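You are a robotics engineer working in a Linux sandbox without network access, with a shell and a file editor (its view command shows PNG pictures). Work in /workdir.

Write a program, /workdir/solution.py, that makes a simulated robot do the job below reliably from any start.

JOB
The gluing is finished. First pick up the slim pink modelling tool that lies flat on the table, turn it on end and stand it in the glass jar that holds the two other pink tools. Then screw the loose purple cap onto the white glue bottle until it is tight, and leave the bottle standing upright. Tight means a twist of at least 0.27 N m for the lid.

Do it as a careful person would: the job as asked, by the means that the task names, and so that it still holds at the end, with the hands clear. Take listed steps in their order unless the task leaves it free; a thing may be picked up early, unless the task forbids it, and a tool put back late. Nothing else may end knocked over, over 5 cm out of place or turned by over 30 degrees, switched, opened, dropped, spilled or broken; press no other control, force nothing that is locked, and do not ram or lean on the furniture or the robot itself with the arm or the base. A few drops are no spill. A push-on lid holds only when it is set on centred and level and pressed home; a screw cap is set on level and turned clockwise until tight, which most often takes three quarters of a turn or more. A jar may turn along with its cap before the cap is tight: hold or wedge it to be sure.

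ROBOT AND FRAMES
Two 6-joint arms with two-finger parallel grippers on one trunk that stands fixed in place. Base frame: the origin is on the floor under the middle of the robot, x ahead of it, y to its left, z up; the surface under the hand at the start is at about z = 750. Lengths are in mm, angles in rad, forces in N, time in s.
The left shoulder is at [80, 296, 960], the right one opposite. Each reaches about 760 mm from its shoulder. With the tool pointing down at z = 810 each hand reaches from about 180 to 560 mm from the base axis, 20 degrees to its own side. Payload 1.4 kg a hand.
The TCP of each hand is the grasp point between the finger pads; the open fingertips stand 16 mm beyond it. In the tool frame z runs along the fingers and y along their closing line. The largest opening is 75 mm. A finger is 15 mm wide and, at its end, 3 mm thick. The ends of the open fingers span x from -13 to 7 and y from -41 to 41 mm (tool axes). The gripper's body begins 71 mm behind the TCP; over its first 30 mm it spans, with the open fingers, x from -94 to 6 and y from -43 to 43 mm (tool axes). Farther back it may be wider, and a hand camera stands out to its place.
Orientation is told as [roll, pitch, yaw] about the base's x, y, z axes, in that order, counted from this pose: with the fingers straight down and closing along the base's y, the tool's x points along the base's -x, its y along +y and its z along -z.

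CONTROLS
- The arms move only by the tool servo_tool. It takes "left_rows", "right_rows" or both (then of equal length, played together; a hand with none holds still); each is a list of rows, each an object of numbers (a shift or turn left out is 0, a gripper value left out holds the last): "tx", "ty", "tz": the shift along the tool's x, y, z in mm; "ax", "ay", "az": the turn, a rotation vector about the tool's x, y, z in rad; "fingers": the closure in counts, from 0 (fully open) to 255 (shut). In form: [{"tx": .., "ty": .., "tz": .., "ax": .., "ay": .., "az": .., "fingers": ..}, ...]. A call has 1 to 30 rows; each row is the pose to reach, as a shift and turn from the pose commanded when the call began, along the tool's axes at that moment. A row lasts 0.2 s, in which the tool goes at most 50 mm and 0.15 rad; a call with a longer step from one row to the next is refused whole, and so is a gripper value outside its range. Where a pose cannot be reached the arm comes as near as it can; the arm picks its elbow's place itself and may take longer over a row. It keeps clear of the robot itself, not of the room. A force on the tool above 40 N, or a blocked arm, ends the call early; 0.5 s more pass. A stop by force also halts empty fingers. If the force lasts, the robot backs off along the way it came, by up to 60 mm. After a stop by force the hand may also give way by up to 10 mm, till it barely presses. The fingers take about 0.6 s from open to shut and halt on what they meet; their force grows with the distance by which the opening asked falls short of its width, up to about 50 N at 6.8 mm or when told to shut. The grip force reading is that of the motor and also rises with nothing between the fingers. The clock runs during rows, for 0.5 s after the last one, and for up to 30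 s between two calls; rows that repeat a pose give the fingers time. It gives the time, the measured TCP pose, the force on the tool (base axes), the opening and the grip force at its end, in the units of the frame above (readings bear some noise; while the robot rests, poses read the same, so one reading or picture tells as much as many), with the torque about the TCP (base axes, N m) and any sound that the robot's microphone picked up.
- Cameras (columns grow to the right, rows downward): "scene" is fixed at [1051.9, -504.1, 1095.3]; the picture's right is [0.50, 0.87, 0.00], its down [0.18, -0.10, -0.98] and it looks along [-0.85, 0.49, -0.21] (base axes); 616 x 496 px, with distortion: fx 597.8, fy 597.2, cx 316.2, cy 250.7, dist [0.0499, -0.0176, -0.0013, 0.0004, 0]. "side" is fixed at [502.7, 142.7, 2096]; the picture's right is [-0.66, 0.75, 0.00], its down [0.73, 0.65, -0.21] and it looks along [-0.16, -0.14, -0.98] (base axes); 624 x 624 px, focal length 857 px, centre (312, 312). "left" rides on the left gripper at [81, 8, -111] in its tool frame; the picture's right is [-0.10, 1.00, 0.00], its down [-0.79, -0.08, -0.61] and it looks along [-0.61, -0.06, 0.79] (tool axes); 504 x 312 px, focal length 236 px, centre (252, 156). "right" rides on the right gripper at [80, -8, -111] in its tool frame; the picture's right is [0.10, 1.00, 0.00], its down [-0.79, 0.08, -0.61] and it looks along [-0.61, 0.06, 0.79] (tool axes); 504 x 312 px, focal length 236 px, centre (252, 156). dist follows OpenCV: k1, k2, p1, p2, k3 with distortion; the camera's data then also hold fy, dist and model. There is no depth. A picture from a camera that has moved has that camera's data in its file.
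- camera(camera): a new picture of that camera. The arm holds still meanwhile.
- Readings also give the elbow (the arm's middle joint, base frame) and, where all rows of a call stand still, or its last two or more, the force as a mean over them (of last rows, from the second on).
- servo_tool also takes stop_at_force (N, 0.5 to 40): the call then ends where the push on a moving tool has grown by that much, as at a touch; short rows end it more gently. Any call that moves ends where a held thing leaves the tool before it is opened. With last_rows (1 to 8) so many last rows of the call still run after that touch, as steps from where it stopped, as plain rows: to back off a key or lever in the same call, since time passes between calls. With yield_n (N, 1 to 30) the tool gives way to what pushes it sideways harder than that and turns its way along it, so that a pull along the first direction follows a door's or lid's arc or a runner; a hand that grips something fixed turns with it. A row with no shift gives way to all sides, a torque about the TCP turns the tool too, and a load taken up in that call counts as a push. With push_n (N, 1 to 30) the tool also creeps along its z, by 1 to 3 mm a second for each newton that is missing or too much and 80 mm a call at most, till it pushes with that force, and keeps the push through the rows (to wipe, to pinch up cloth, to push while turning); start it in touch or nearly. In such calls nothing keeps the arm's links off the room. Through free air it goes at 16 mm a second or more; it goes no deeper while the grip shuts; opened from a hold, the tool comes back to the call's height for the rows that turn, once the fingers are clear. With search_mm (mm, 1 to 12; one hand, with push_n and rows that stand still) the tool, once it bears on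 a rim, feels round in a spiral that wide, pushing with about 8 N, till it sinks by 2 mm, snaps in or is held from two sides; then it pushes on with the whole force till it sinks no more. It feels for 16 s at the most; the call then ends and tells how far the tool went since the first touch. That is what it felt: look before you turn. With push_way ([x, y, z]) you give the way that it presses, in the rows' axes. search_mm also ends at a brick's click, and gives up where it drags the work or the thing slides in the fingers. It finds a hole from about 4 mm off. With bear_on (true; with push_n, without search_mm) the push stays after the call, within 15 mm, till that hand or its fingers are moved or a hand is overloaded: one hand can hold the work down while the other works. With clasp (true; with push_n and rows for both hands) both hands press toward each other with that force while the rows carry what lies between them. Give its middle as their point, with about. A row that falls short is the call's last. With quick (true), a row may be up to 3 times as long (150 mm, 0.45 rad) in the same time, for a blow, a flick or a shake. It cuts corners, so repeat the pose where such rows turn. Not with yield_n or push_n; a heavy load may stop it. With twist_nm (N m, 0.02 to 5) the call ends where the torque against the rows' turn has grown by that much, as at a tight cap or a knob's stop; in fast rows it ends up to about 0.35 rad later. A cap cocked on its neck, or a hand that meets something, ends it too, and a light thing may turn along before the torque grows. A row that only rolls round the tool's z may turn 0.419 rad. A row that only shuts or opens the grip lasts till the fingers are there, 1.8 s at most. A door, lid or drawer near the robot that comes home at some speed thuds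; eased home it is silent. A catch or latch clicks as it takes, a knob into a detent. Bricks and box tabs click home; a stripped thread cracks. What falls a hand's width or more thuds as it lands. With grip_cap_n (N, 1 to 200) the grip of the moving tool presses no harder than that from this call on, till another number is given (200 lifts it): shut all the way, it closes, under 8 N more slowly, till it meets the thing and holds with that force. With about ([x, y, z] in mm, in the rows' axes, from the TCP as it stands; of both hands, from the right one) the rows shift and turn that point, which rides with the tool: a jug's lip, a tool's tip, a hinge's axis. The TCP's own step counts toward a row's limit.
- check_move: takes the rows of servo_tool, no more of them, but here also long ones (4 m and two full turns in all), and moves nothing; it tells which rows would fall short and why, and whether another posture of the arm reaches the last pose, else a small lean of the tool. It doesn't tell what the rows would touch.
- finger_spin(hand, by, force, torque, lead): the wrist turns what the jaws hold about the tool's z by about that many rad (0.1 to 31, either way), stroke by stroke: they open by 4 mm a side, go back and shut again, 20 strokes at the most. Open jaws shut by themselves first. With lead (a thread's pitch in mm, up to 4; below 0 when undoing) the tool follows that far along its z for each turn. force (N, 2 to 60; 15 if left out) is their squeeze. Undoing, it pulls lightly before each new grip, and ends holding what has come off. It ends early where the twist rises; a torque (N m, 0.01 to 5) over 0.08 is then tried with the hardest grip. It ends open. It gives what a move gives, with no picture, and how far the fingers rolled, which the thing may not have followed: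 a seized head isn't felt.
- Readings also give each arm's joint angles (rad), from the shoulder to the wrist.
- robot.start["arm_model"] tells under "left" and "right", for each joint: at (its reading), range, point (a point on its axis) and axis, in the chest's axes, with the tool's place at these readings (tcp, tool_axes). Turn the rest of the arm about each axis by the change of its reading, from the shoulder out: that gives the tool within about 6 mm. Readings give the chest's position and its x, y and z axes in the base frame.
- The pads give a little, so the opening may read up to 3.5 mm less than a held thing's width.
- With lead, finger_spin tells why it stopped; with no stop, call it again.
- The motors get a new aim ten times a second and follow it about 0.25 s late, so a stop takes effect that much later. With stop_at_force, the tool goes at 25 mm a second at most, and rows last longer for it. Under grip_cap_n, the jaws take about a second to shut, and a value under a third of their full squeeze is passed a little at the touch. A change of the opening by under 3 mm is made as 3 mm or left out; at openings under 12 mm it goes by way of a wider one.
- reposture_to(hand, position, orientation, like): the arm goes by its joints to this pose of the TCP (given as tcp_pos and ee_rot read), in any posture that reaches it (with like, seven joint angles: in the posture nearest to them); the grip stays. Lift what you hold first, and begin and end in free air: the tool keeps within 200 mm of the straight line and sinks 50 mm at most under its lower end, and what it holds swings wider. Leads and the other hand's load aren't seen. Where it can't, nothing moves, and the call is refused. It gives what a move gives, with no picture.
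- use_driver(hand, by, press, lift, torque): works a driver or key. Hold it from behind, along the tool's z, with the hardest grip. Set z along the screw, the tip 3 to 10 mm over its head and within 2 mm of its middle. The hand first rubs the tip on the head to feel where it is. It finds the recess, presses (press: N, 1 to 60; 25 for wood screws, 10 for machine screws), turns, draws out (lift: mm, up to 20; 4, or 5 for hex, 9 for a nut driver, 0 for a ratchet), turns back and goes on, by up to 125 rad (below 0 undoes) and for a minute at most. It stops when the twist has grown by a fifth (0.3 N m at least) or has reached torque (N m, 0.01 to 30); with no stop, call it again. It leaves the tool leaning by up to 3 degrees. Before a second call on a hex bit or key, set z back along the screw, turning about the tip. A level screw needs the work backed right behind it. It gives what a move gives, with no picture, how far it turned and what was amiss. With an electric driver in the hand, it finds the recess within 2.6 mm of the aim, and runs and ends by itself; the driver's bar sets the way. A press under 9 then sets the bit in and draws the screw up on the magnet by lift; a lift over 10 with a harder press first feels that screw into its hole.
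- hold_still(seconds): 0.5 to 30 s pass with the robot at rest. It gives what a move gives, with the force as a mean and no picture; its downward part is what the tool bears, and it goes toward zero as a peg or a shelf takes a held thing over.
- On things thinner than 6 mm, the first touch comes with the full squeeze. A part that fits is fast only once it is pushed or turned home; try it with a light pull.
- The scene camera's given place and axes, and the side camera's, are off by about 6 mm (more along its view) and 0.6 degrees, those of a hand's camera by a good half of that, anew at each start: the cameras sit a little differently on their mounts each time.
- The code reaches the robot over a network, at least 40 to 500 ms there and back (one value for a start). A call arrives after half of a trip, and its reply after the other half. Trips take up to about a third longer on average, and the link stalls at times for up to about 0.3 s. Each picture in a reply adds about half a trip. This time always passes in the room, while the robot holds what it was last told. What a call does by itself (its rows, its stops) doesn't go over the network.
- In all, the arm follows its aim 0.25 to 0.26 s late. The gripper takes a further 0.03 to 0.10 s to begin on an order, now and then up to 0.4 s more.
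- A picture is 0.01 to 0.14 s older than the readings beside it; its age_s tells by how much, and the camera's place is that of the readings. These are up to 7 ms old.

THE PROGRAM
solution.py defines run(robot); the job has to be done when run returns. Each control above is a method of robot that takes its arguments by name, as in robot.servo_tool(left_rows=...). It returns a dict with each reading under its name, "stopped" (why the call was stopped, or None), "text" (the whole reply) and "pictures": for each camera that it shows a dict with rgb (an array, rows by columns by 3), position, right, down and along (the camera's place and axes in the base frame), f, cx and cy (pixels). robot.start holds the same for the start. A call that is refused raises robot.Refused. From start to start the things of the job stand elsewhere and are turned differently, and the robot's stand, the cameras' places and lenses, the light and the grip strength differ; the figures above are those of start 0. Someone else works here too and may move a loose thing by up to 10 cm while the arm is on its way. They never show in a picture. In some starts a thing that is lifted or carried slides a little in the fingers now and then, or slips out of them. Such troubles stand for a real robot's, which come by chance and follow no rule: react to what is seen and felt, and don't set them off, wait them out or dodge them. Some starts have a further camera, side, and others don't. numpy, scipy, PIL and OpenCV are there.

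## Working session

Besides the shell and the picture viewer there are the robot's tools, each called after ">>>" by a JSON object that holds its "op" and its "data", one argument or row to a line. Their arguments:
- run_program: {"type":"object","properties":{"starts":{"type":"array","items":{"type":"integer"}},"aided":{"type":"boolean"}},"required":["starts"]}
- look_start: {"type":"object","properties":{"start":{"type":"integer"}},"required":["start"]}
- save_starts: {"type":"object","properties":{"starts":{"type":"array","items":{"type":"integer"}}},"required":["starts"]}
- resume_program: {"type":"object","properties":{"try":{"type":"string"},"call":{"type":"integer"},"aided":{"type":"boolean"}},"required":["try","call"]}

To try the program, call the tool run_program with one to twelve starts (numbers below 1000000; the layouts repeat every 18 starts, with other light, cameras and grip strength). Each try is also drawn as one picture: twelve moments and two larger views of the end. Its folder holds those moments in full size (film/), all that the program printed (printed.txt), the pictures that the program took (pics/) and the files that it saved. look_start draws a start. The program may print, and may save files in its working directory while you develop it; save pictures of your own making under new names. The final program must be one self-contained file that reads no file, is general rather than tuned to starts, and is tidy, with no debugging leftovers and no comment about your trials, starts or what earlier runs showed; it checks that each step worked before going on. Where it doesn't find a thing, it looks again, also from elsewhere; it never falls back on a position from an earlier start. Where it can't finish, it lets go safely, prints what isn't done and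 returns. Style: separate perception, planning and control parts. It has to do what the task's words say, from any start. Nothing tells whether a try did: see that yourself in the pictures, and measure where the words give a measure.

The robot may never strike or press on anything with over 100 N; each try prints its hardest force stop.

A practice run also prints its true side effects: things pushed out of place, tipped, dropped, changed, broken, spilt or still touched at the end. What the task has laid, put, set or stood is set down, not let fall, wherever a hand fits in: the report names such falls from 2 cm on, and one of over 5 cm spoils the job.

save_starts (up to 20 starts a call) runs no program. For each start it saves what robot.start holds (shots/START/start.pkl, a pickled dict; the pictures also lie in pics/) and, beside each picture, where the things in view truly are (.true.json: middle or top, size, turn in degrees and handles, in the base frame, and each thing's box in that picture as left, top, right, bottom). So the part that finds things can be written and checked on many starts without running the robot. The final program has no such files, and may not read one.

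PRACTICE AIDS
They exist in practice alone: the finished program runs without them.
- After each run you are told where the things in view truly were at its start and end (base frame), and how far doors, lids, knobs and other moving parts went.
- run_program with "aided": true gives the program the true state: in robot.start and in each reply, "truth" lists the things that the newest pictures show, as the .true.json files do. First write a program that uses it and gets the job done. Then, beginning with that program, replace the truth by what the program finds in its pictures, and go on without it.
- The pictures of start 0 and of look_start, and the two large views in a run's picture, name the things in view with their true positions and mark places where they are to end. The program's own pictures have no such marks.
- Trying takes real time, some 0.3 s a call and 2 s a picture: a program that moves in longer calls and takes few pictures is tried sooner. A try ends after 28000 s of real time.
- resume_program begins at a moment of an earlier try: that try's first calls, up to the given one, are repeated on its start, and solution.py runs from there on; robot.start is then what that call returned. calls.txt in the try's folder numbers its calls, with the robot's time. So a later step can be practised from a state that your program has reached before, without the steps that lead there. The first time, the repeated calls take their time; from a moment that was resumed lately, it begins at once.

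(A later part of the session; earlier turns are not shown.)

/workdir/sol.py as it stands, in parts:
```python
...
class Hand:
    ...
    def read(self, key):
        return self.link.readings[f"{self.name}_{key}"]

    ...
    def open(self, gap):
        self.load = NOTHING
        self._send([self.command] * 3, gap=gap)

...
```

```bash
cd /workdir && sed -n 1000,1380p final.py
```

```text
        return np.c_[self.at([q])[0], self.radii]


def sphere_gap(a, b):
    return float((cdist(a[:, :3], b[:, :3]) - a[:, 3:] - b[:, 3]).min())


class Space:
    """Distances to whatever stands on the table, and to the spheres of the other arm."""

    def __init__(self, heights, spheres=NOTHING):
        solid = (LEVELS <= heights[..., None]) & (heights[..., None] > TABLE_Z + 2.5 * CELL)
        for x, y, z, radius in spheres:
            rows, columns = np.nonzero(within((x, y), radius + CELL))
            centres = GRID[rows, columns, None] + LEVELS[:, None] * UP
            solid[rows, columns] |= np.linalg.norm(centres - [x, y, z], axis=2) < max(radius - CELL / 2, CELL)
        self.field = ndimage.distance_transform_edt(~solid, CELL).astype(np.float32) - CELL / 2

    def distances(self, points):
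        cells = (points - GRID[0, 0] - TABLE_Z * UP) / CELL
        return ndimage.map_coordinates(self.field, np.moveaxis(cells, -1, 0), order=1, cval=200.0)

    def gaps(self, body, path, touching=False):
        """The least room round a body for each set of joint angles; `touching` tips may be on the table."""
        return self.least_gaps(body, body.at(path), touching)

    def least_gaps(self, body, centres, touching=False):
        heights = centres[..., 2] - TABLE_Z
        heights[:, body.tips] += 200 * touching
        return (np.minimum(self.distances(centres), heights) - body.radii).min(1)

    def room(self, body, poses, touching=False):
        """The least room at some hand poses; very negative where the arm does not reach one."""
        path = []
        for pose in poses:
            path.append(body.arm.solve(pose))
            if body.arm.slack(path[-1]) < 0.04:
                return -999.0
        return float(self.gaps(body, path, touching).min())


LEVERS = np.array([450, 450, 350, 250, 200, 130])     # about how far the hand goes for each joint's rad


def filled(corners, step=9.0):
    """Joint angles at short steps through some corners."""
    return np.vstack([np.linspace(a, b, 2 + int(np.linalg.norm((b - a) * LEVERS) / step))[1:]
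                      for a, b in zip(corners, corners[1:])])


def route(body, space, start, goal, wanted=32.0):
    """Corners of a short and low way in joint space that keeps well clear of everything, or None."""
    def cost(vias):
        corners = np.vstack([start, vias, goal])
        centres = body.at(filled(corners))
        lack, heights = (wanted - space.least_gaps(body, centres)).clip(0), centres[:, 0, 2]
        length = np.linalg.norm(np.diff(corners, axis=0) * LEVERS, axis=1).sum()
        return length + 3 * heights.max() + (lack ** 3).sum() / 60 + 3 * lack.max() ** 2

    if not body.loaded and space.gaps(body, filled([start, goal])).min() > wanted:
        return [goal]
    lowest, highest = (body.arm.chain.limits + [0.05, -0.05]).T
    lowest[2] = 0.5
    guesses = [start + np.outer(shares, goal - start) - np.outer([0.7, 1, 1, 0.7], lift) * size
               for shares in ([0, 0.2, 0.8, 1], [0.2, 0.4, 0.6, 0.8]) for size in (0, 0.12, 0.25, 0.45)
               for lift in ([0, 1, 0, 0, 0, 0], [0, 1, -0.4, -0.6, 0, 0])]
    best, vias = min(((cost(v), v) for v in np.clip(guesses, lowest, highest)), key=lambda pair: pair[0])
    random = np.random.default_rng(0)
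    for spread in np.geomspace(45, 5, 1500 if body.loaded else 350):
        change = random.normal(size=6) * (random.random(6) < 0.6) * spread / LEVERS
        trial = np.clip(vias + np.outer(random.random(4) < 0.4, change), lowest, highest)
        if (value := cost(trial)) < best:
            best, vias = value, trial
    ends, least = space.gaps(body, [start, goal]).min(), space.gaps(body, filled([start, *vias, goal])).min()
    return [*vias, goal] if least > min(ends - 3, 6) else None


# ---------------------------------------------------------------------------
# Planning: where to look from
# ---------------------------------------------------------------------------

# bearing from the arm's base toward the other side, radius, height, outward tilt, twist, finger gap
SURVEY = [(-8, 280, 1025, 6, 0, 75), (-5, 370, 1030, 14, 15, 75), (-2, 430, 1040, 20, 60, 75),
          (8, 430, 1040, 20, 100, 75), (20, 440, 1030, 18, 108, 0), (28, 470, 1035, 22, 70, 0),
          (22, 370, 1025, 13, 45, 0), (16, 290, 1020, 6, 15, 0), (18, 220, 1020, 2, -5, 0),
          (42, 260, 1020, 4, 0, 0), (36, 360, 1030, 14, 0, 0), (42, 440, 1030, 19, -15, 0),
          (52, 470, 1030, 22, -65, 0), (56, 430, 1030, 15, -105, 0), (40, 470, 1035, 22, -105, 0),
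          (22, 440, 1035, 20, -100, 0)]
PARKED = (-22, 260, 1070, 18, 0)


def posture(arm, bearing, radius, z, tilt, twist):
    """Joint angles for a hand pose told about the arm's own base, alike for both sides."""
    inward = -np.sign(arm.chain.base[1])
    az = inward * np.radians(bearing)
    R = hand_axes(az, np.radians(tilt)) @ turn([0, 0, -inward * np.radians(twist)])
    return arm.solve(Pose(at_height(arm.chain.base + radius * heading(az), z), R))


def straight(arm, a, b, step=10.0):
    """Joint angles along a straight move, or None if it leaves the arm's range."""
    path = [arm.solve(a.toward(b, share)) for share in np.linspace(0, 1, 2 + int(a.distance(b, 150) / step))[1:]]
    return None if any(q is None or abs(arm.chain.clip(q) - q).max() > 0.1 for q in path) else path


def sees(camera, space, target):
    """Whether a point is in the part of the picture that shut fingers leave free, with nothing before it."""
    x, y, depth = camera.local(target)
    framed = abs(x) < 0.8 * depth and -0.5 * depth < y < min(1.2 * abs(x) - 0.3 * depth, 0.25 * depth)
    return framed and space.distances(np.linspace(camera.p, target + 45 * unit(camera.p - target), 25)).min() > 3


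def viewpoints(body, space, targets, count):
    """Joint angles from which a hand's camera sees some points, close by and from different sides."""
    arm, found, chosen = body.arm, [], []
    for bearing, radius, tilt, twist in product(range(-15, 60, 8), range(240, 520, 45), (2, 22), range(-110, 111, 22)):
        q = posture(arm, bearing, radius, 1030, tilt + (radius - 235) / 11, twist)
        if arm.slack(q) > 0.05:
            camera = arm.camera_pose(q)
            offset = camera.p - np.mean(targets, 0)
            if unit(offset)[2] < 0.8 and all(sees(camera, space, t) for t in targets) and space.gaps(body, [q])[0] > 32:
                found.append((q, offset))

    def worth(index):
        offset = found[index][1]
        return min([0.5] + [np.linalg.norm(unit(offset) - unit(other)) for _, other in chosen]) / np.linalg.norm(offset)

    while found and len(chosen) < count:
        chosen.append(found.pop(max(range(len(found)), key=worth)))
    return sorted((q for q, _ in chosen), key=lambda q: q[5])


# ---------------------------------------------------------------------------
# Planning: the modelling tool
# ---------------------------------------------------------------------------

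TOOL_GAP = 23.0             # opening of the fingers round the tool
TOOL_END_GRIP = 36.0        # how far from its middle the tool is held to stand it in the jar
HOVER = 40.0                # height from which a hand goes straight down to a grip
JAR_HOVER = 30.0            # and from which it goes down to where the tool hangs over the jar
AMPLE = 12.0                # more room than this is no better


class ToolGrip:
    """A way to hold the lying tool: the hand's body toward one end, and its camera toward the other."""

    def __init__(self, way, along, pitch, roll):
        self.way, self.along, self.pitch, self.roll = way, along, np.radians(pitch), np.radians(roll)

    def pose(self, rod, rise=0.0):
        axis = self.way * rod.axis
        R = turn(self.roll * axis) @ hand_axes(azimuth(axis), self.pitch)
        lowest = (fingers(2 * TOOL_RADIUS)[:, :3] @ R[2]).min()
        return Pose.placing([-1.5, 0, 12], rod.at(self.way * self.along), R).shifted(
            (rise - lowest - TOOL_RADIUS + R[2] @ [-1.5, 0, 12]) * UP)

    def held(self, rod):
        """The tool in the hand's frame, its axis toward the short end."""
        return Rod(rod.centre, self.way * rod.axis).seen_from(self.pose(rod))

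    def room(self, body, space, rod):
        return space.room(body, [self.pose(rod, rise) for rise in (HOVER, 0)], touching=True)


def tool_spheres(held):
    return beads(*held.at([-TOOL_LENGTH / 2, TOOL_LENGTH / 2]), TOOL_RADIUS, 10)


def jar_slot(scene):
    """A nearly upright place in the jar that is clear of the other tools and leans away from them."""
    others = cKDTree(np.vstack([scene.jar_tools, [0, 0, 999]]))
    slots = []
    for bearing, swing in product(np.radians(np.arange(0, 360, 10)), np.radians([-30, 30])):
        foot, neck = 16 * heading(bearing) - (JAR_HEIGHT - 6) * UP, 18 * heading(bearing + swing)
        distances = others.query(np.linspace(foot, neck, 12)[2:])[0].clip(1, 18)
        slots.append((np.mean(distances ** -2), foot, neck))
    _, foot, neck = min(slots, key=first)
    return Rod(scene.jar + foot + TOOL_LENGTH / 2 * unit(neck - foot), neck - foot)


def holding(held, rod, yaw):
    """The hand pose, pointing toward `yaw`, that has the held tool at a nearly upright place."""
    def frame(axis, ahead):
        side = unit(np.cross(axis, ahead))
        return np.array([axis, side, np.cross(axis, side)]).T
    return Pose.placing(held.centre, rod.centre, frame(rod.axis, heading(yaw)) @ frame(held.axis, UP).T)


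def plan_insertion(arm, space, scene, held, slot):
    """Room, and the hand's poses over the jar, down in it, and drawn back from it."""
    body, best = Body(arm, TOOL_GAP), (-999.0, None)
    body.radii[body.tips] = -30                # the fingertips are meant to come close to the rim
    sunk = holding(held, slot, 0).world(FINGER[FINGER[:, 2] > -30, :3])[:, 2].min() - (scene.jar[2] + 9)
    place = Rod(slot.at(max(-sunk, 0)), slot.axis)
    entry = scene.jar + 0.4 * at_height(slot.centre - scene.jar, 0) + 24 * UP
    radial = azimuth(scene.jar - arm.chain.base)
    for swing in np.radians(np.arange(-50, 51, 10)):
        down = holding(held, place, radial + swing)
        over = down.shifted(entry - place.at(-TOOL_LENGTH / 2))
        back = down.shifted(-65 * heading(radial + swing) + 12 * UP)
        room = space.room(body, [over.toward(down, share) for share in (1, 0, 0.3, 0.6)]
                          + [back, over.shifted(JAR_HOVER * UP)])
        best = max(best, (min(room, 30) - 6 * abs(swing), (over, down, back)), key=first)
    return best


def first(pair):
    return pair[0]


def end_grips(arm, space, scene):
    """Grips near either end of the tool, each with what it costs at the jar."""
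    grips, slot = [], jar_slot(scene)
    for pitch in (-14, -9, -3, 3):
        held = ToolGrip(1, TOOL_END_GRIP, pitch, 0).held(scene.tool)
        cost = max(AMPLE + 6 - plan_insertion(arm, space, scene, held, slot)[0], 0)
        grips += [(cost + abs(roll) / 8, ToolGrip(way, TOOL_END_GRIP, pitch, roll))
                  for way, roll in product((1, -1), (0, -6, 6, -12, 12)) if cost < 25]
    least = min((cost for cost, _ in grips), default=0)
    return [(cost - least, grip) for cost, grip in grips]


def laying_places(scene):
    """Bare places for the tool, each with the effort of getting it there."""
    bare, rod, places = scene.bare_room(), scene.tool, []
    for x, y, swing in product(*[np.arange(-150, 151, 10)] * 2, np.radians(np.arange(-90, 91, 10))):
        place = Rod(rod.centre + [x, y, 0], heading(azimuth(rod.axis) + swing))
        if read_map(bare, place.centre[None])[0] > 5:
            spare = read_map(bare, place.at(np.linspace(-82, 82, 21))).min()
            if spare > 5:
                places.append((np.hypot(x, y) / 40 + max(np.hypot(x, y) - 110, 0) / 20 + 3 * abs(swing) + max(12 - spare, 0) / 2, place))
    return sorted(places, key=first)[:700]


def plan_tool(arm, scene, enough):
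    """The grip to take; and, if the tool cannot be taken by an end where it lies, how and where to lay it down."""
    space, body = Space(scene.heights()), Body(arm, TOOL_GAP)
    ends = end_grips(arm, space, scene)

    def rate(grips, rod):
        return [(min(grip.room(body, space, rod), AMPLE) - cost, grip) for cost, grip in grips]

    def best(grips, rod):
        return max(rate(grips, rod), key=first, default=(-999.0, None))

    plans = [(*best(ends, scene.tool), None)]
    if plans[0][0] < enough:
        grips = [(abs(along) / 25 + abs(pitch) / 8 + roll ** 2 / 75, ToolGrip(way, along, pitch, roll)) for way, along, pitch, roll
                 in product((1, -1), range(-36, 25, 6), (-10, 0, 10, 20, 30, 45), (0, -6, 6, -12, 12, -20, 20, -28, 28))]
        takes = sorted(rate(grips, scene.tool), key=first)[-25:]
        places = [(best(ends, place)[0] - effort - max(apart(place.centre, arm.chain.base) - 500, 0) / 15, place)
                  for effort, place in laying_places(scene)]
        for (worth, place), (taking, grip) in product(sorted(places, key=first)[-40:], takes):
            laying, lay = best([(abs(roll) / 8, ToolGrip(grip.way, grip.along, np.degrees(grip.pitch), roll))
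                                for roll in (0, -6, 6, -12, 12)], place)
            marks = [worth, taking, laying]
            plans.append((min(marks) + np.mean(marks) / 4, grip, (lay, place)))
    worth, grip, relay = max(plans, key=first)
    return (grip, relay) if worth > -4 else (None, None)


# ---------------------------------------------------------------------------
# Planning: the cap and the bottle
# ---------------------------------------------------------------------------

CAP_GAP, BOTTLE_GAP = 42.0, 70.0        # openings of the fingers round the cap and round the bottle
PINCH = np.array([-1.0, 0.0, 9.0])      # the point between the fingers that lies on the cap's axis
CAP_HOVER = 30.0                        # height from which the hand goes straight down to the cap on the bottle
CAP_ASIDE = 26.0                        # how far aside the held cap lets the camera see the bottle's mouth
RIM_ASIDE = 6.0                         # how far aside it is sure to land on the rim
CAP_LOAD = np.array([[*PINCH, CAP_RADIUS + 2]])
DABS = np.vstack([ring(0 * UP, 1.2 * k, 1 + 5 * k) for k in range(4)])      # where to try for the neck
YAWS = np.radians(np.arange(-180, 180, 5))


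def cap_grip(foot, yaw, pitch):
    """The hand's pose round an upright cap, with the fingertips just short of its underside."""
    R = hand_axes(yaw, pitch)
    reach = ((FINGER[:, :3] - PINCH) @ -R[2]).max()
    return Pose.placing(PINCH, foot + (reach + 2.5) * UP, R)


def yaw_rooms(body, space, foot, pitch, rises, aside=0.0, others=NOTHING):
    """For each yaw of a grip on the cap: the room round the hand at some heights over it, and the wrist's roll."""
    rooms, rolls = np.full(len(YAWS), -999.0), np.zeros(len(YAWS))
    for i, yaw in enumerate(YAWS):
        poses = [cap_grip(foot + rise * UP + aside * heading(yaw), yaw, pitch) for rise in rises]
        rooms[i] = space.room(body, poses, touching=True)
        if rooms[i] > -999:
            q = body.arm.solve(poses[0])
            rolls[i] = q[5]
            if len(others) and rooms[i] > -5:
                rooms[i] = min(rooms[i], sphere_gap(body.spheres(q), others))
    return rooms, rolls


def plan_pick(arm, scene):
    """The pitch and yaw with which to take the cap, and the yaw with which to set it on."""
    body, plans = Body(arm, CAP_GAP), []
    round_cap, round_bottle = Space(scene.heights("cap")), Space(scene.heights("cap bottle"))
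    for pitch in np.radians([0, -10, 10, -20, 20, -30, 30, -40, 40]):
        taking = yaw_rooms(body, round_cap, scene.cap, pitch, (0, HOVER, 2.5 * HOVER))[0]
        setting = np.minimum(yaw_rooms(body, round_bottle, scene.bottle, pitch, (-CAP_SUNK, 20))[0],
                             yaw_rooms(body, round_bottle, scene.bottle, pitch, (20,), CAP_ASIDE)[0])
        for i in taking.argsort()[-6:]:
            worths = setting.clip(None, 25) - 2 * abs(wrap(YAWS - YAWS[i]))
            room = min(taking[i], setting.max())
            if room > -3:
                worth = min(room, 22) + worths.max() / 5 - 12 * abs(pitch)
                plans.append((worth, (pitch, YAWS[i], YAWS[worths.argmax()])))
    return max(plans, key=first, default=(0, None))[1]


class Stroke:
    """A clockwise sweep of the hand round the cap."""

    def __init__(self, pitch, yaw, sweep):
        self.pitch, self.yaw, self.sweep = pitch, yaw, sweep

    def pose(self, foot, turned=0.0):
        return cap_grip(foot, self.yaw - turned, self.pitch)


def plan_stroke(body, space, foot, pitches, sweeps, others=NOTHING):
    """Room, worth and the best stroke of one of some pitches and sweeps (both in degrees)."""
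    plans = []
    for pitch in np.radians(pitches):
        rooms, rolls = yaw_rooms(body, space, foot, pitch, (0,), others=others)
        starts = np.minimum(rooms, yaw_rooms(body, space, foot, pitch, (CAP_HOVER,))[0])
        for i, sweep in product(np.flatnonzero(starts > -20), sweeps):
            passed = (i - np.arange(sweep // 5 + 1)) % len(YAWS)
            if abs(np.diff(rolls[passed])).max() < 0.5:
                room = min(starts[i], rooms[passed].min())
                worth = min(room, 18) + 6 * np.log(sweep / max(sweeps)) - 6 * abs(pitch)
                plans.append((worth, room, Stroke(pitch, YAWS[i], np.radians(sweep))))
    return max(plans, key=first, default=(-999.0, -999.0, None))


class Hold:
    """A way for a nearly level hand to take the bottle round its body."""

    def __init__(self, yaw, tilt, height):
        self.yaw, self.R, self.height = yaw, hand_axes(yaw, np.pi / 2 - tilt), height

    def pose(self, mouth):
        return Pose.placing([-2, 0, 6], mouth + (self.height - BOTTLE_HEIGHT) * UP, self.R)

    def way_in(self, mouth):
        """Poses from well above and behind the bottle to the hold."""
        return [self.pose(mouth).shifted(rise * UP - back * heading(self.yaw))
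                for rise, back in ((130, 80), (75, 65), (35, 50), (12, 28), (0, 0))]


def standing_places(scene):
    """Places for the bottle's mouth, each with the effort of getting it there."""
    bare, places = scene.bare_room("cap bottle"), []
    room = ndimage.distance_transform_edt(scene.heights("cap bottle") < TABLE_Z + 6, CELL) - CELL / 2
    for x, y in product(np.arange(-144, 145, 12), repeat=2):
        place, length = scene.bottle + [x, y, 0], np.hypot(x, y)
        way = read_map(room, np.linspace(scene.bottle, place, 15)) - BOTTLE_RADIUS
        if length == 0 or read_map(bare, place[None])[0] > BOTTLE_RADIUS + 3 and way.min() > min(way[0] - 1, 7):
            places.append((2 * (length > 0) + length / 50, place))
    return places


def plan_tightening(holder, turner, scene):
    """Where to stand the bottle, how one arm holds it there, and the stroke of the other."""
    space, holds, plans = Space(scene.heights("cap bottle")), [], []
    holding_body, turning_body = Body(holder, BOTTLE_GAP), Body(turner, CAP_GAP)
    for effort, place in standing_places(scene):
        radial, rated = azimuth(place - holder.chain.base), []
        for swing, (tilt, height) in product(np.arange(-21, 36, 7), ((8, 96), (14, 85), (20, 76), (24, 70))):
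            hold = Hold(radial + np.radians(swing), np.radians(tilt), height)
            room = space.room(holding_body, [hold.pose(place)])
            if room > 0:
                room = min(room, space.room(holding_body, hold.way_in(place)))
            rated.append((min(room, 18) - effort - max(tilt - 20, 0) * 1.5, room, place, hold))
        holds += sorted(rated, key=first)[-3:]
    for worth, room, place, hold in sorted(holds, key=first)[-40:]:
        if room > -3:
            turning, turn_room, stroke = plan_stroke(turning_body, space, place - CAP_SUNK * UP, (-20, -30, -40, -50),
```

```bash
cd /workdir && sed -n 1380,1750p final.py
```

```text
            turning, turn_room, stroke = plan_stroke(turning_body, space, place - CAP_SUNK * UP, (-20, -30, -40, -50),
                                                     (20, 30, 45, 60), holding_body.spheres(holder.solve(hold.pose(place))))
            if stroke is not None:
                way = [stroke.pose(mouth - CAP_SUNK * UP) for mouth in np.linspace(scene.bottle, place, 6)]
                least = min(room, turn_room, space.room(turning_body, way + [way[0].shifted(CAP_HOVER * UP)]))
                plans.append((worth + turning + 2 * min(least, 18), least, (place, hold, stroke)))
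    _, room, plan = max(plans, key=first, default=(0, -999.0, None))
    return plan if room > -3 else None


# ---------------------------------------------------------------------------
# Control: one arm
# ---------------------------------------------------------------------------

FRICTION = np.array([3, 10, 7, 5, 3, 5]) / 1000      # how far each joint trails its aim, in rad
STIFFNESS = np.array([80, 80, 80, 10, 10, 10.0])     # N m per rad


class Setback(Exception):
    """A step did not go as planned."""


def need(thing, complaint):
    """Pass on what is there or true; anything else is a setback."""
    if thing is None or isinstance(thing, (bool, np.bool_)) and not thing:
        raise Setback(complaint)
    return thing


class Link:
    """The robot, with its latest readings."""

    def __init__(self, robot):
        self.robot, self.readings = robot, dict(robot.start)

    def call(self, control, **arguments):
        try:
            reply = getattr(self.robot, control)(**arguments)
        except self.robot.Refused as refusal:
            raise Setback(f"a call was refused: {refusal}") from refusal
        self.readings.update(reply)
        return reply


def camera_place(picture):
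    axes = np.array([picture["right"], picture["down"], picture["along"]]).T
    return Pose(picture["position"], Rotation.from_matrix(axes).as_matrix())


class Hand:
    """Moves one arm in true (calibrated) coordinates and takes its pictures."""

    def __init__(self, link, name):
        self.link, self.name = link, name
        self.command = self.read_pose()
        camera = camera_place(link.robot.start["pictures"][name])
        self.arm = Arm(name, link.robot.start, Pose(self.command.local(camera.p), self.command.R.T @ camera.R))
        self.load = NOTHING                              # spheres of what the fingers hold
        self.contact, self.press = np.zeros(3), 0.0      # where the hand bears down, and how hard
        self.sag, self.touching = np.zeros(6), False     # how far the joints hang from their aim in free air
        self.way_out = []                                # poses that lead out of a tight place

    def read(self, key):
        return self.link.readings[f"{self.name}_{key}"]

    def read_pose(self):
        return Pose(self.read("tcp_pos"),
                    Rotation.from_euler("xyz", self.read("ee_rot")).as_matrix() @ POINTING_DOWN)

    def _joints(self, nominal):
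        q = self.arm.chain.inverse(nominal)
        return np.array(self.read("joint angles"))[JOINTS] if q is None else q

    @property
    def q(self):
        return self._joints(self.read_pose())

    @property
    def aim(self):
        """The joint angles last commanded."""
        return self._joints(self.command)

    @property
    def pose(self):
        return self.arm.pose(self.q)

    @property
    def gap(self):
        return self.read("finger_gap")

    @property
    def twist(self):
        """The torque on the hand about the vertical."""
        return self.read("torque")[2]

    @property
    def body(self):
        return Body(self.arm, self.gap, self.load)

    @property
    def spheres(self):
        return self.body.spheres(self.q)

    def _send(self, poses, gap=None, **options):
        """Play nominal poses as rows."""
        for index in range(0, len(poses), 30):
            batch, rows = poses[index:index + 30], []
            for pose in batch:
                step = np.r_[self.command.local(pose.p), rotvec(self.command.R.T @ pose.R)]
                rows.append(dict(zip(("tx", "ty", "tz", "ax", "ay", "az"), map(float, step))))
                if gap is not None:
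                    rows[-1]["fingers"] = float(np.clip(255 - 3.33 * gap, 0, 255) if gap < 75 else 0)
            reply = self.link.call("servo_tool", **{self.name + "_rows": rows}, **options)
            if reply["stopped"] or "out of reach" in reply["text"]:
                self.command, self.press = self.read_pose(), 0.0
                need(not reply["stopped"], f"the {self.name} arm was {reply['stopped']}")
                need(self.command.distance(poses[-1], 83) < 14, f"the {self.name} arm does not reach a pose")
                return
            self.command = batch[-1]

    def _strain(self, q, press):
        """How far the aim must lie past the joints for the fingers to press down with a force."""
        pose, points, axes = self.arm.links(q)
        return np.cross(axes, pose.world(self.contact) - points) @ (-press * UP) / 1000 / STIFFNESS

    def follow(self, path, speed=140.0, rest=1, press=0.0, **options):
        """Go through joint angles at up to `speed` mm/s, leading each joint by its friction."""
        chain, q = self.arm.chain, self.q
        corners = np.array([q, *path])
        marks = np.r_[0, np.cumsum([chain.travel(a, b) + 1e-6 for a, b in zip(corners, corners[1:])])]
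        count = max(int(marks[-1] / (0.2 * speed)) + (4 if marks[-1] > 12 else 1), int(abs(press - self.press) / 2))
        pace = np.minimum(np.minimum(np.arange(count) + 1.0, 0.7 * np.arange(count, 0, -1) - 0.3), 2.5)
        lead, poses = self.aim - q - self._strain(q, self.press), []
        if not self.touching:
            self.sag = lead - lead.clip(-FRICTION, FRICTION)
        for share in np.cumsum(pace) / pace.sum():
            previous, q = q, np.array([np.interp(share * marks[-1], marks, joint) for joint in corners.T])
            bias = self.sag * np.exp(-share * marks[-1] / 150)
            lead = (lead + 3 * (q - previous)).clip(bias - FRICTION, bias + FRICTION)
            aim = q + lead + self._strain(q, self.press + share * (press - self.press))
            poses.append(chain.forward(chain.clip(aim)))
        self.press, self.touching = press, False
        self._send(poses + poses[-1:] * rest, **options)

    def line(self, *targets, speed=60.0, **options):
        """Go straight from pose to pose."""
        parts = [straight(self.arm, a, b) for a, b in zip((self.pose,) + targets, targets)]
        need(None not in parts, f"the {self.name} arm does not reach a pose")
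        self.follow(sum(parts, []), speed, **options)

    def settle(self, target, within=1.0, **options):
        """Go straight to a pose and work off what the soft joints leave of the way."""
        for _ in range(5):
            if self.pose.distance(target, 83) < within:
                break
            self.line(target, speed=40, **options)

    def probe(self, *targets):
        """Go through some poses and down to the last; tells whether the hand stays short of it, bearing on something."""
        self.line(*targets, speed=25, rest=2)
        self.touching = True
        return self.pose.p[2] > targets[-1].p[2] + 2.3

    def touch_down(self, target, beyond):
        """Go down to a pose and at most `beyond` mm on; tells whether the hand met something."""
        for depth in np.arange(3, beyond + 1, 3):
            height = self.pose.p[2]
            if self.probe(target.shifted(-depth * UP)) and self.pose.p[2] > height - 1.5:
                return True
        return False

    def withdraw(self):
        poses, self.way_out = self.way_out, []
        if poses:
            self.line(*poses)

    def travel(self, goal, space, **options):
        """Go to joint angles or to a pose, round everything that is in the way."""
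        self.withdraw()
        goal = need(self.arm.solve(goal) if isinstance(goal, Pose) else goal, f"the {self.name} arm does not reach a pose")
        path = route(self.body, space, self.q, goal)
        if path is None:
            self.line(self.pose.shifted(HOVER * UP))
            path = need(route(self.body, space, self.q, goal), f"the {self.name} arm finds no clear way")
        self.follow(path, 110 if len(self.load) else 140, **options)

    def open(self, gap):
        self.load = NOTHING
        self._send([self.command] * 3, gap=gap)

    def close(self, force):
        self._send([self.command] * 6, gap=0, grip_cap_n=force)

    def holds(self, width):
        return -4 < self.gap - width < 3

    def check_grip(self, width, thing):
        need(self.holds(width), f"the {thing} is not in the {self.name} hand")

    def look(self):
        picture = self.link.robot.camera(camera=self.name)["pictures"][self.name]
        camera, mount = camera_place(picture), self.arm.camera
        return View(picture, self.arm, self._joints(Pose.placing(mount.p, camera.p, camera.R @ mount.R.T)), self.gap)


# ---------------------------------------------------------------------------
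# Control: the job
# ---------------------------------------------------------------------------

SURVEY_SHIFTS = (0, 0, 5, -5, 2, -3, 7, -7, 0)      # one for each attempt at a step, in degrees round the shoulders
RUNNING_PRESS = 22.0        # N on the cap, which keeps the bottle from turning with it at first
FIRST_TURN = 3.2            # rad that the cap is turned at least before the bottle is held
BOTTLE_LIFT = 16.0          # how high the bottle is carried
TIGHT_TWIST = 0.46          # N m, with a margin for the friction in the readings


def sure(fit, least, thing):
    """The result of a fit, if its quality is good enough."""
    found, quality = fit
    return need(found if quality > least else None, f"the {thing} is not seen where it should be")


def confirmed(expected, fit, least, thing):
    """The same for a thing that must still be about where it was."""
    found = sure(fit, least, thing)
    need(apart(found, expected) < 16, f"the {thing} has moved")
    return found


class Bench:
    """Both hands, and what they know of the table."""

    def __init__(self, robot):
        self.link = Link(robot)
        self.left, self.right = Hand(self.link, "left"), Hand(self.link, "right")
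        self.scene = None

    def space(self, hand, without=""):
        other = self.left if hand is self.right else self.right
        return Space(self.scene.heights(without), other.spheres)

    def rise(self):
        for hand in (self.right, self.left):
            base = hand.arm.chain.base
            drawn_in = Pose(at_height(base + 240 * heading(azimuth(hand.pose.p - base)), 1020), hand.pose.R)
            hand.follow([hand.arm.solve(drawn_in), posture(hand.arm, *PARKED)])

    def park(self, hand):
        hand.travel(posture(hand.arm, *PARKED), self.space(hand))

    def park_both(self):
        self.park(self.right)
        self.park(self.left)

    def survey(self, shift):
        """Look at the whole table with both hands, from and back to where they park."""
        views = []
        for hand in (self.right, self.left):
            for bearing, *stance, gap in SURVEY:
                hand.follow([posture(hand.arm, bearing + shift, *stance)], gap=gap, rest=2)
                views.append(hand.look())
            hand.follow([posture(hand.arm, *PARKED)])
        if self.scene is None:
            need(calibrate(views) > 400, "the hands' pictures do not agree")
        self.scene = Scene(views)

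    def look_at(self, hand, targets, count):
        """Views of some points from several sides."""
        space, views = self.space(hand), []
        for q in viewpoints(hand.body, space, targets, count):
            hand.travel(q, space, rest=2)
            views.append(hand.look())
        return views


class ToolStep:
    """The right hand stands the modelling tool in the jar; the left hand watches."""

    goal = "the modelling tool does not stand in the jar"

    def __init__(self, bench):
        self.bench, self.hand = bench, bench.right
        self.held = self.origin = None
        self.released = False

    def done(self):
        return self.released and self.bench.scene.tool is None

    def attempt(self):
        scene = self.bench.scene
        need(scene.tool, "the tool is not found")
        need(scene.jar, "the jar is not found")
        self.released = False
        for enough in (6, 0, -3):
            grip, relay = plan_tool(self.hand.arm, scene, enough)
            drift = self.take(need(grip, "there is no room to take the tool"))
            if relay is None:
                return self.insert()
            grip, place = relay
            self.lay(grip, Rod(place.centre + drift, place.axis))
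        raise Setback("there is no room to take the tool by an end")

    def let_go(self):
        if len(self.hand.load) and self.hand.holds(2 * TOOL_RADIUS):
            self.lay(*self.origin)
        elif self.hand.gap < TOOL_GAP:
            self.hand.open(TOOL_GAP)

    def take(self, grip):
        """Pick the tool up; gives how far from its place on the map this hand saw it."""
        hand, scene = self.hand, self.bench.scene
        mapped = scene.tool
        hand.travel(grip.pose(mapped, HOVER), self.bench.space(hand), gap=TOOL_GAP)
        for rise in (HOVER, 18):
            hand.settle(grip.pose(scene.tool, rise), 2.5)
            scene.tool = sure(fit_tool([hand.look()], scene.tool, [np.cross(UP, scene.tool.axis)], 10, 15), 0.78, "tool")
            hand.way_out = [grip.pose(scene.tool, HOVER)]
        hand.settle(grip.pose(scene.tool, 10), 1.5)
        hand.touch_down(grip.pose(scene.tool), 12)
        hand.close(30)
        hand.check_grip(2 * TOOL_RADIUS, "tool")
        self.held, self.origin = grip.held(scene.tool), (grip, scene.tool)
        hand.load = tool_spheres(self.held)
        hand.withdraw()
        hand.check_grip(2 * TOOL_RADIUS, "tool")
        return scene.tool.centre - mapped.centre

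    def lay(self, grip, place):
        hand = self.hand
        hand.travel(grip.pose(place, HOVER), self.bench.space(hand))
        hand.check_grip(2 * TOOL_RADIUS, "tool")
        hand.way_out = [grip.pose(place, HOVER)]
        hand.settle(grip.pose(place, 15), 2)
        hand.touch_down(grip.pose(place), 12)
        hand.open(TOOL_GAP)
        hand.withdraw()
        self.bench.scene.tool = place

    def insert(self):
        bench, hand, scene = self.bench, self.hand, self.bench.scene
        space = bench.space(hand)
        room, poses = plan_insertion(hand.arm, space, scene, self.held, jar_slot(scene))
        over, down, back = need(poses if room > -4 else None, "there is no room at the jar")
        hand.travel(over.shifted(JAR_HOVER * UP), space)
        hand.settle(over, 2)
        hand.check_grip(2 * TOOL_RADIUS, "tool")
        tip_error, body_error = self.aiming_errors()
        over, down, back = over.shifted(-tip_error), down.shifted(-body_error), back.shifted(-body_error)
        hand.settle(over, 1.5)
        hand.way_out = [over, over.shifted(JAR_HOVER * UP)]
        hand.line(over.toward(down, 0.93), speed=35)
        hand.touch_down(down, 9)
        hand.check_grip(2 * TOOL_RADIUS, "tool")
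        need(hand.pose.p[2] < down.p[2] + 12, "the tool does not go down in the jar")
        hand.open(TOOL_GAP + 8)
        hand.way_out, self.released = [back], True

    def aiming_errors(self):
        """How far the other hand sees the tool's tip and body from where they should hang over the jar."""
        bench, scene, pose = self.bench, self.bench.scene, self.hand.pose
        rod = self.held.out_of(pose)
        views = bench.look_at(bench.left, [scene.jar, rod.centre - 15 * UP], 3)
        self.hand.check_grip(2 * TOOL_RADIUS, "tool")
        jar = confirmed(scene.jar, fit_jar(views, scene.jar, (24, 24, 4)), 0.26, "jar")
        seen = sure(fit_tool(views, rod, [pose.R[:, 2], pose.R[:, 1]], 18), 0.6, "tool")
        tip, body = (seen.at(along) - rod.at(along) - (jar - scene.jar) for along in (-TOOL_LENGTH / 2, -25))
        return tip, at_height(body, min(body[2], 4))


class CapStep:
    """The left hand screws the cap on; the right hand holds the bottle for the last of it."""
```

```bash
cd /workdir && sed -n 1750,2050p final.py; cat dev.py | head -60; cat e9.py
```

```text
    """The left hand screws the cap on; the right hand holds the bottle for the last of it."""

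    goal = "the cap is not tight on the upright glue bottle"

    def __init__(self, bench):
        self.bench, self.hand, self.holder = bench, bench.left, bench.right
        self.foot = None                 # the cap's underside, in the hand's frame
        self.origin = None               # the pose in which the cap was taken
        self.home = None                 # where the bottle stood at first
        self.turned = 0.0                # how far the cap has been run into its thread
        self.lifted = self.tight = False

    @property
    def scene(self):
        return self.bench.scene

    def done(self):
        return self.tight and self.scene.capped and apart(self.scene.bottle, self.home) < 25

    def attempt(self):
        need(self.scene.bottle, "the glue bottle is not found")
        if not self.scene.capped:
            need(self.scene.cap, "the cap is not found")
            self.turned, self.tight = 0.0, False
            pitch, taking, setting = need(plan_pick(self.hand.arm, self.scene), "there is no room to take the cap")
            self.take(taking, pitch)
            self.home = self.scene.bottle
            self.set_on(setting, pitch)
        if self.turned < FIRST_TURN:
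            self.start_thread()
        self.tighten()

    def let_go(self):
        hand = self.hand
        if self.lifted and hand.holds(2 * CAP_RADIUS):
            hand.touch_down(hand.pose, BOTTLE_LIFT + 12)
        elif len(hand.load) and hand.holds(2 * CAP_RADIUS):
            hand.travel(self.origin.shifted(HOVER * UP), self.bench.space(hand, "cap"))
            hand.way_out = [hand.pose]
            hand.touch_down(self.origin, 12)
        self.lifted = False
        hand.open(CAP_GAP)
        self.holder.open(BOTTLE_GAP)

    def take(self, yaw, pitch):
        hand, scene = self.hand, self.scene
        hand.travel(cap_grip(scene.cap + HOVER * UP, yaw, pitch), self.bench.space(hand), gap=CAP_GAP + 4)
        for rise in (HOVER, 24):
            hand.settle(cap_grip(scene.cap + rise * UP, yaw, pitch), 2)
            scene.cap = confirmed(scene.cap, fit_cap([hand.look()], scene.cap, (24, 24, 0)), 0.3, "cap")
        grip = cap_grip(scene.cap, yaw, pitch)
        hand.way_out = [grip.shifted(2 * HOVER * UP)]
        hand.settle(grip.shifted(20 * UP), 1)
        hand.touch_down(grip.shifted(-2 * UP), 12)
        table = hand.pose.p[2] - grip.p[2] + 2.5
        hand.settle(grip.shifted(table * UP), 1)
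        hand.close(20)
        hand.check_grip(2 * CAP_RADIUS, "cap")
        self.origin = hand.pose
        self.foot = self.origin.local(scene.cap + table * UP) * [1, 0, 1]
        hand.load, scene.cap = CAP_LOAD, None
        scene.bottle = at_height(scene.bottle, TABLE_Z + table + BOTTLE_HEIGHT)

    def set_on(self, yaw, pitch):
        """Bring the cap over the bottle's mouth, feel for the rim, and let the cap down over the neck."""
        hand, scene, R = self.hand, self.scene, hand_axes(yaw, pitch)

        def over(rise, back=0.0, aside=0.0):
            offset = rise * UP + back * heading(yaw) + aside * heading(yaw + np.pi / 2)
            return Pose.placing(self.foot, scene.bottle + offset, R)

        hand.travel(over(20, CAP_ASIDE), self.bench.space(hand))
        for _ in range(3):
            hand.withdraw()
            hand.settle(over(18, CAP_ASIDE), 2)
            hand.check_grip(2 * CAP_RADIUS, "cap")
            view = hand.look()
            self.foot = view.hand.local(sure(fit_cap([view], view.hand.world(self.foot), (8, 8, 0)), 0.3, "cap"))
            mouth = confirmed(scene.bottle, fit_bottle([view], scene.bottle, (36, 36, 6)), 0.2, "bottle")
            scene.bottle = sure(fit_lip(view, view.slide(mouth, scene.bottle[2])), 0.38, "bottle's mouth")
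            hand.line(over(14, aside=RIM_ASIDE))
            hand.way_out = [over(22)]
            hand.settle(over(8, aside=RIM_ASIDE), 1)
            need(hand.touch_down(over(4, aside=RIM_ASIDE), 18), "the cap does not meet the bottle")
            hand.check_grip(2 * CAP_RADIUS, "cap")
            scene.bottle = view.slide(scene.bottle, hand.pose.world(self.foot)[2])
            if any(self.dab(over(0).shifted(offset)) for offset in DABS):
                scene.bottle, scene.capped = hand.pose.world(self.foot) + CAP_LOOSE * UP, True
                hand.open(CAP_GAP)
                return
        raise Setback("the cap does not go over the neck")

    def dab(self, on_rim):
        """Lower the cap at one spot; tells whether it slipped down over the neck."""
        hand = self.hand
        if not hand.probe(hand.pose.shifted(3 * UP), on_rim.shifted(3 * UP), on_rim.shifted(-6 * UP)):
            hand.touch_down(hand.pose, CAP_SUNK)
        hand.check_grip(2 * CAP_RADIUS, "cap")
        return hand.pose.p[2] < on_rim.p[2] - CAP_LOOSE / 2

    def seat(self):
        return self.scene.bottle - CAP_SUNK * UP

    def locate_bottle(self):
        fit = fit_capped([self.hand.look()], self.scene.bottle, (14, 14, 0))
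        self.scene.bottle = confirmed(self.scene.bottle, fit, 0.19, "capped bottle")

    def reach_for_cap(self, stroke):
        """Bring the open fingers round the cap on the bottle."""
        hand = self.hand
        hand.travel(stroke.pose(self.seat() + CAP_HOVER * UP), self.bench.space(hand), gap=CAP_GAP)
        for rise in (CAP_HOVER, 20):
            hand.settle(stroke.pose(self.seat() + rise * UP), 1.5)
            self.locate_bottle()
        hand.way_out = [stroke.pose(self.seat() + CAP_HOVER * UP)]

    def grip_cap(self, stroke, force):
        hand = self.hand
        hand.settle(stroke.pose(self.seat()), 0.8)
        hand.close(force)
        hand.check_grip(2 * CAP_RADIUS, "cap")

    def swing(self, stroke, start, end, **options):
        """Turn the hand round the cap from one angle of a stroke to another."""
        angles = np.linspace(start, end, 2 + int(abs(end - start) / 0.35))[1:]
        self.hand.line(*(stroke.pose(self.seat(), angle) for angle in angles), **options)

    def start_thread(self):
        """Turn the cap well into its thread, pressing on it so that the bottle stays put."""
        hand, space = self.hand, self.bench.space(self.hand, "bottle")
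        _, room, stroke = plan_stroke(Body(hand.arm, CAP_GAP), space, self.seat(), (0, -10, 10, -20, 20), (40, 55, 70, 105))
        need(room > -2, "there is no room to turn the cap")
        self.reach_for_cap(stroke)
        hand.contact = PINCH
        while self.turned < FIRST_TURN:
            self.grip_cap(stroke, 40)
            hand.line(stroke.pose(self.seat()), press=RUNNING_PRESS)
            self.swing(stroke, 0, stroke.sweep, speed=110, press=RUNNING_PRESS)
            self.turned += stroke.sweep
            hand.line(stroke.pose(self.seat(), stroke.sweep))
            hand.open(CAP_GAP)
            self.swing(stroke, stroke.sweep, 0, speed=120)
            self.locate_bottle()

    def carry(self, place):
        """Lift the bottle a little by its cap and stand it elsewhere."""
        hand, scene = self.hand, self.scene
        if apart(place, scene.bottle) < 5:
            return
        start = hand.pose
        goal, self.lifted = start.shifted(at_height(place - scene.bottle, 0)), True
        for share in np.linspace(0, 1, 2 + int(apart(place, scene.bottle) / 22)):
            hand.way_out = [start.toward(goal, share).shifted(CAP_HOVER * UP)]
            hand.settle(start.toward(goal, share).shifted(BOTTLE_LIFT * UP), 2.5)
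            hand.check_grip(2 * CAP_RADIUS, "cap")
        hand.settle(goal.shifted(7 * UP), 2)
        need(hand.touch_down(goal.shifted(3 * UP), 21), "the bottle does not come down on the table")
        self.lifted = False
        hand.check_grip(2 * CAP_RADIUS, "cap")
        scene.bottle = at_height(place, scene.bottle[2])

    def hold_bottle(self, hold):
        holder = self.holder
        way = hold.way_in(self.scene.bottle)
        holder.travel(way[0], self.bench.space(holder), gap=BOTTLE_GAP)
        holder.way_out = way[:1]
        holder.line(*way[1:3])
        holder.way_out = way[1::-1]
        mouth = sure(fit_band(holder.look(), self.scene.bottle), 0.2, "bottle's band")
        way = hold.way_in(mouth)
        holder.settle(way[2], 2)
        holder.way_out = way[3::-1]
        holder.line(*way[3:], speed=40)
        holder.settle(way[-1], 1.5)
        holder.close(200)
        holder.check_grip(2 * BOTTLE_RADIUS, "bottle")

    def twist_tight(self, stroke):
        """One stroke in small steps, which ends where the cap resists as a tight one does."""
        hand = self.hand
        angles = np.linspace(0, stroke.sweep, 1 + int(stroke.sweep / 0.052))
        for start, end in zip(angles, angles[1:]):
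            self.swing(stroke, start, end, rest=2)
            self.tight = (hand.twist - self.holder.twist) / 2 > TIGHT_TWIST
            if self.tight:
                break
        hand.open(CAP_GAP)
        self.swing(stroke, end, 0)

    def tighten(self):
        bench, hand, scene = self.bench, self.hand, self.scene
        place, hold, stroke = need(plan_tightening(self.holder.arm, hand.arm, scene), "there is no room to hold the bottle")
        self.reach_for_cap(stroke)
        self.grip_cap(stroke, 200)
        if not self.tight:
            self.carry(place)
            self.hold_bottle(hold)
            for _ in range(int(4 * np.pi / stroke.sweep)):
                self.twist_tight(stroke)
                self.grip_cap(stroke, 200)
                if self.tight:
                    break
            self.holder.open(BOTTLE_GAP)
            bench.park(self.holder)
        self.carry(self.home)
        hand.open(CAP_GAP)
        need(self.tight, "the cap does not come tight")


def succeeds(action, *arguments):
    """Whether an action runs to its end; whatever cuts it short is told, so that the caller can recover."""
    try:
        action(*arguments)
    except Exception as trouble:
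        print("Setback:", trouble)
        return False
    return True


def insist(action, complaint):
    need(any(succeeds(action) for _ in range(3)), complaint)


def survey_table(bench, shift=0):
    """Survey the table, if need be again from other places."""
    need(any(succeeds(bench.survey, shift + more) for more in (0, 3, -3)), "the table cannot be surveyed")


def carry_out(bench, step):
    """Try a step until a new look at the table shows it done."""
    for shift in SURVEY_SHIFTS:
        succeeds(step.attempt)
        insist(step.let_go, "the hands cannot let go")
        insist(bench.park_both, "the hands cannot be brought clear")
        survey_table(bench, shift)
        if step.done():
            return True
    return False


def run(robot):
    bench = Bench(robot)
    steps = [ToolStep(bench), CapStep(bench)]
    try:
        insist(bench.rise, "the hands cannot be raised")
        survey_table(bench)
        while steps and carry_out(bench, steps[0]):
            steps.pop(0)
    except Setback as setback:
        print("Stopped:", setback)
    for step in steps:
        print("Not done:", step.goal)
import pickle,sys,time
sys.path.insert(0,'/workdir')
LOG=[]
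class Rec:
    def __init__(s,robot,start=None):
        s.r=robot;s.start=start or robot.start;s.Refused=robot.Refused
        if not LOG: LOG.append(('start',None,s.start))
    def __getattr__(s,k):
        def f(**kw):
            r=getattr(s.r,k)(**kw);LOG.append((k,kw,r));return r
        return f
def save(): pickle.dump(LOG,open('log.pkl','wb'))
np.set_printoptions(precision=2,suppress=True,linewidth=170)
def log(*a): print(len(LOG)-1,*[round(x,2) if isinstance(x,float) else x.round(2 if abs(x).max()<=1 else 1) if isinstance(x,np.ndarray) else x for x in a])
def resume(robot,d,n,cal):
    """a bench as after the first n calls of run d"""
    import rp
    H0,V0,Lg=rp.replay('/workdir/runs/'+d,n+1);LOG.extend(Lg[:n+1])
    B=Bench(Rec(robot,Lg[0][2]));B.link.readings.update(H0['left'].link.readings);H={'left':B.left,'right':B.right};C=pickle.load(open('/workdir/runs/'+cal+'/cal.pkl','rb'))
    for k,h in H.items(): h.command=Pose(H0[k].command.p,H0[k].command.R);h.arm.params=C[k]
    V=[View(v.pic,H[v.arm.name].arm,v.q,v.gap) for v in V0];note_table_colour(V[:32])
    S=pickle.load(open('/workdir/runs/'+cal+'/scene.pkl','rb'));B.scene=Scene.__new__(Scene);B.scene.__dict__.update(S.__dict__);B.scene.tool=Rod(S.tool.centre,S.tool.axis)
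    return B,V
def truth(*names):
    for k,kw,r in LOG[::-1]:
        if k=='camera':
            return ' '.join(f"{t['name'][:5]}{[int(x) for x in t.get('centre',t.get('top'))]}y{t.get('yaw',0):.0f}t{t.get('tilt')}" for t in r.get('truth',[]) if any(n in t['name'] for n in names))
def which():
    import os
    return int(os.getcwd().split('start')[-1])
def truth(*names):
    for k,kw,r in LOG[::-1]:
        if k=='camera':
            return ' '.join(f"{t['name'][:3]}{[round(x) for x in t.get('centre',t.get('top'))]}y{t.get('yaw',0):.0f}t{t.get('tilt')}".replace(' ','') for t in r.get('truth',[]) if any(n in t['name'] for n in names) and (t['name']=='lid' and t['size'][2]==18 or 'lid' not in t['name']))
def sure(fit, least, thing):
    found, quality = fit
    if quality<least+.04: log('  LOWFIT', thing, float(quality))
    QUAL.setdefault(thing,[]).append(round(quality,2))
    return need(found if quality > least*SLACK else None, f"the {thing} is not seen where it should be")
QUAL={};SLACK=1
def log_trouble(e):
    if not isinstance(e,Setback):
        import traceback;print('Error',traceback.format_exc())
SLACK=1
_run=run;_survey=Bench.survey;SC=[]
def survey(self,shift):
    _survey(self,shift);S=self.scene;SC.append(__import__("copy").deepcopy(dict(S.__dict__,tool=S.tool and (S.tool.centre,S.tool.axis))));pickle.dump({h.name:h.arm.params for h in(self.left,self.right)},open('cal.pkl','wb'));pickle.dump(SC,open('scenes.pkl','wb'))
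    log('SURVEY',S.tool and S.tool.centre,S.jar,S.cap,S.bottle,S.capped,len(S.jar_tools),np.r_[DBG['bottle'],DBG['jar'],DBG['tool']])
Bench.survey=survey
def run(robot):
  import io,contextlib,traceback
  buf=io.StringIO();t0=time.process_time()
  try:
    with contextlib.redirect_stdout(buf): _run(Rec(robot))
  except Exception: buf.write(traceback.format_exc())
  finally:
    save();T=buf.getvalue()+str(QUAL)+'\n';open('full.txt','w').write(T)
    print('cpu %.0f'%(time.process_time()-t0),[l[:90] for l in T.split('\n') if any(k in l for k in('Setback','Stopped','Not done','Error','LOWFIT'))])
```

```bash
cd /workdir && cat sol.py dev.py e9.py > solution.py && python3 -c "import ast;ast.parse(open('solution.py').read())"
```

```text
(no output)
```

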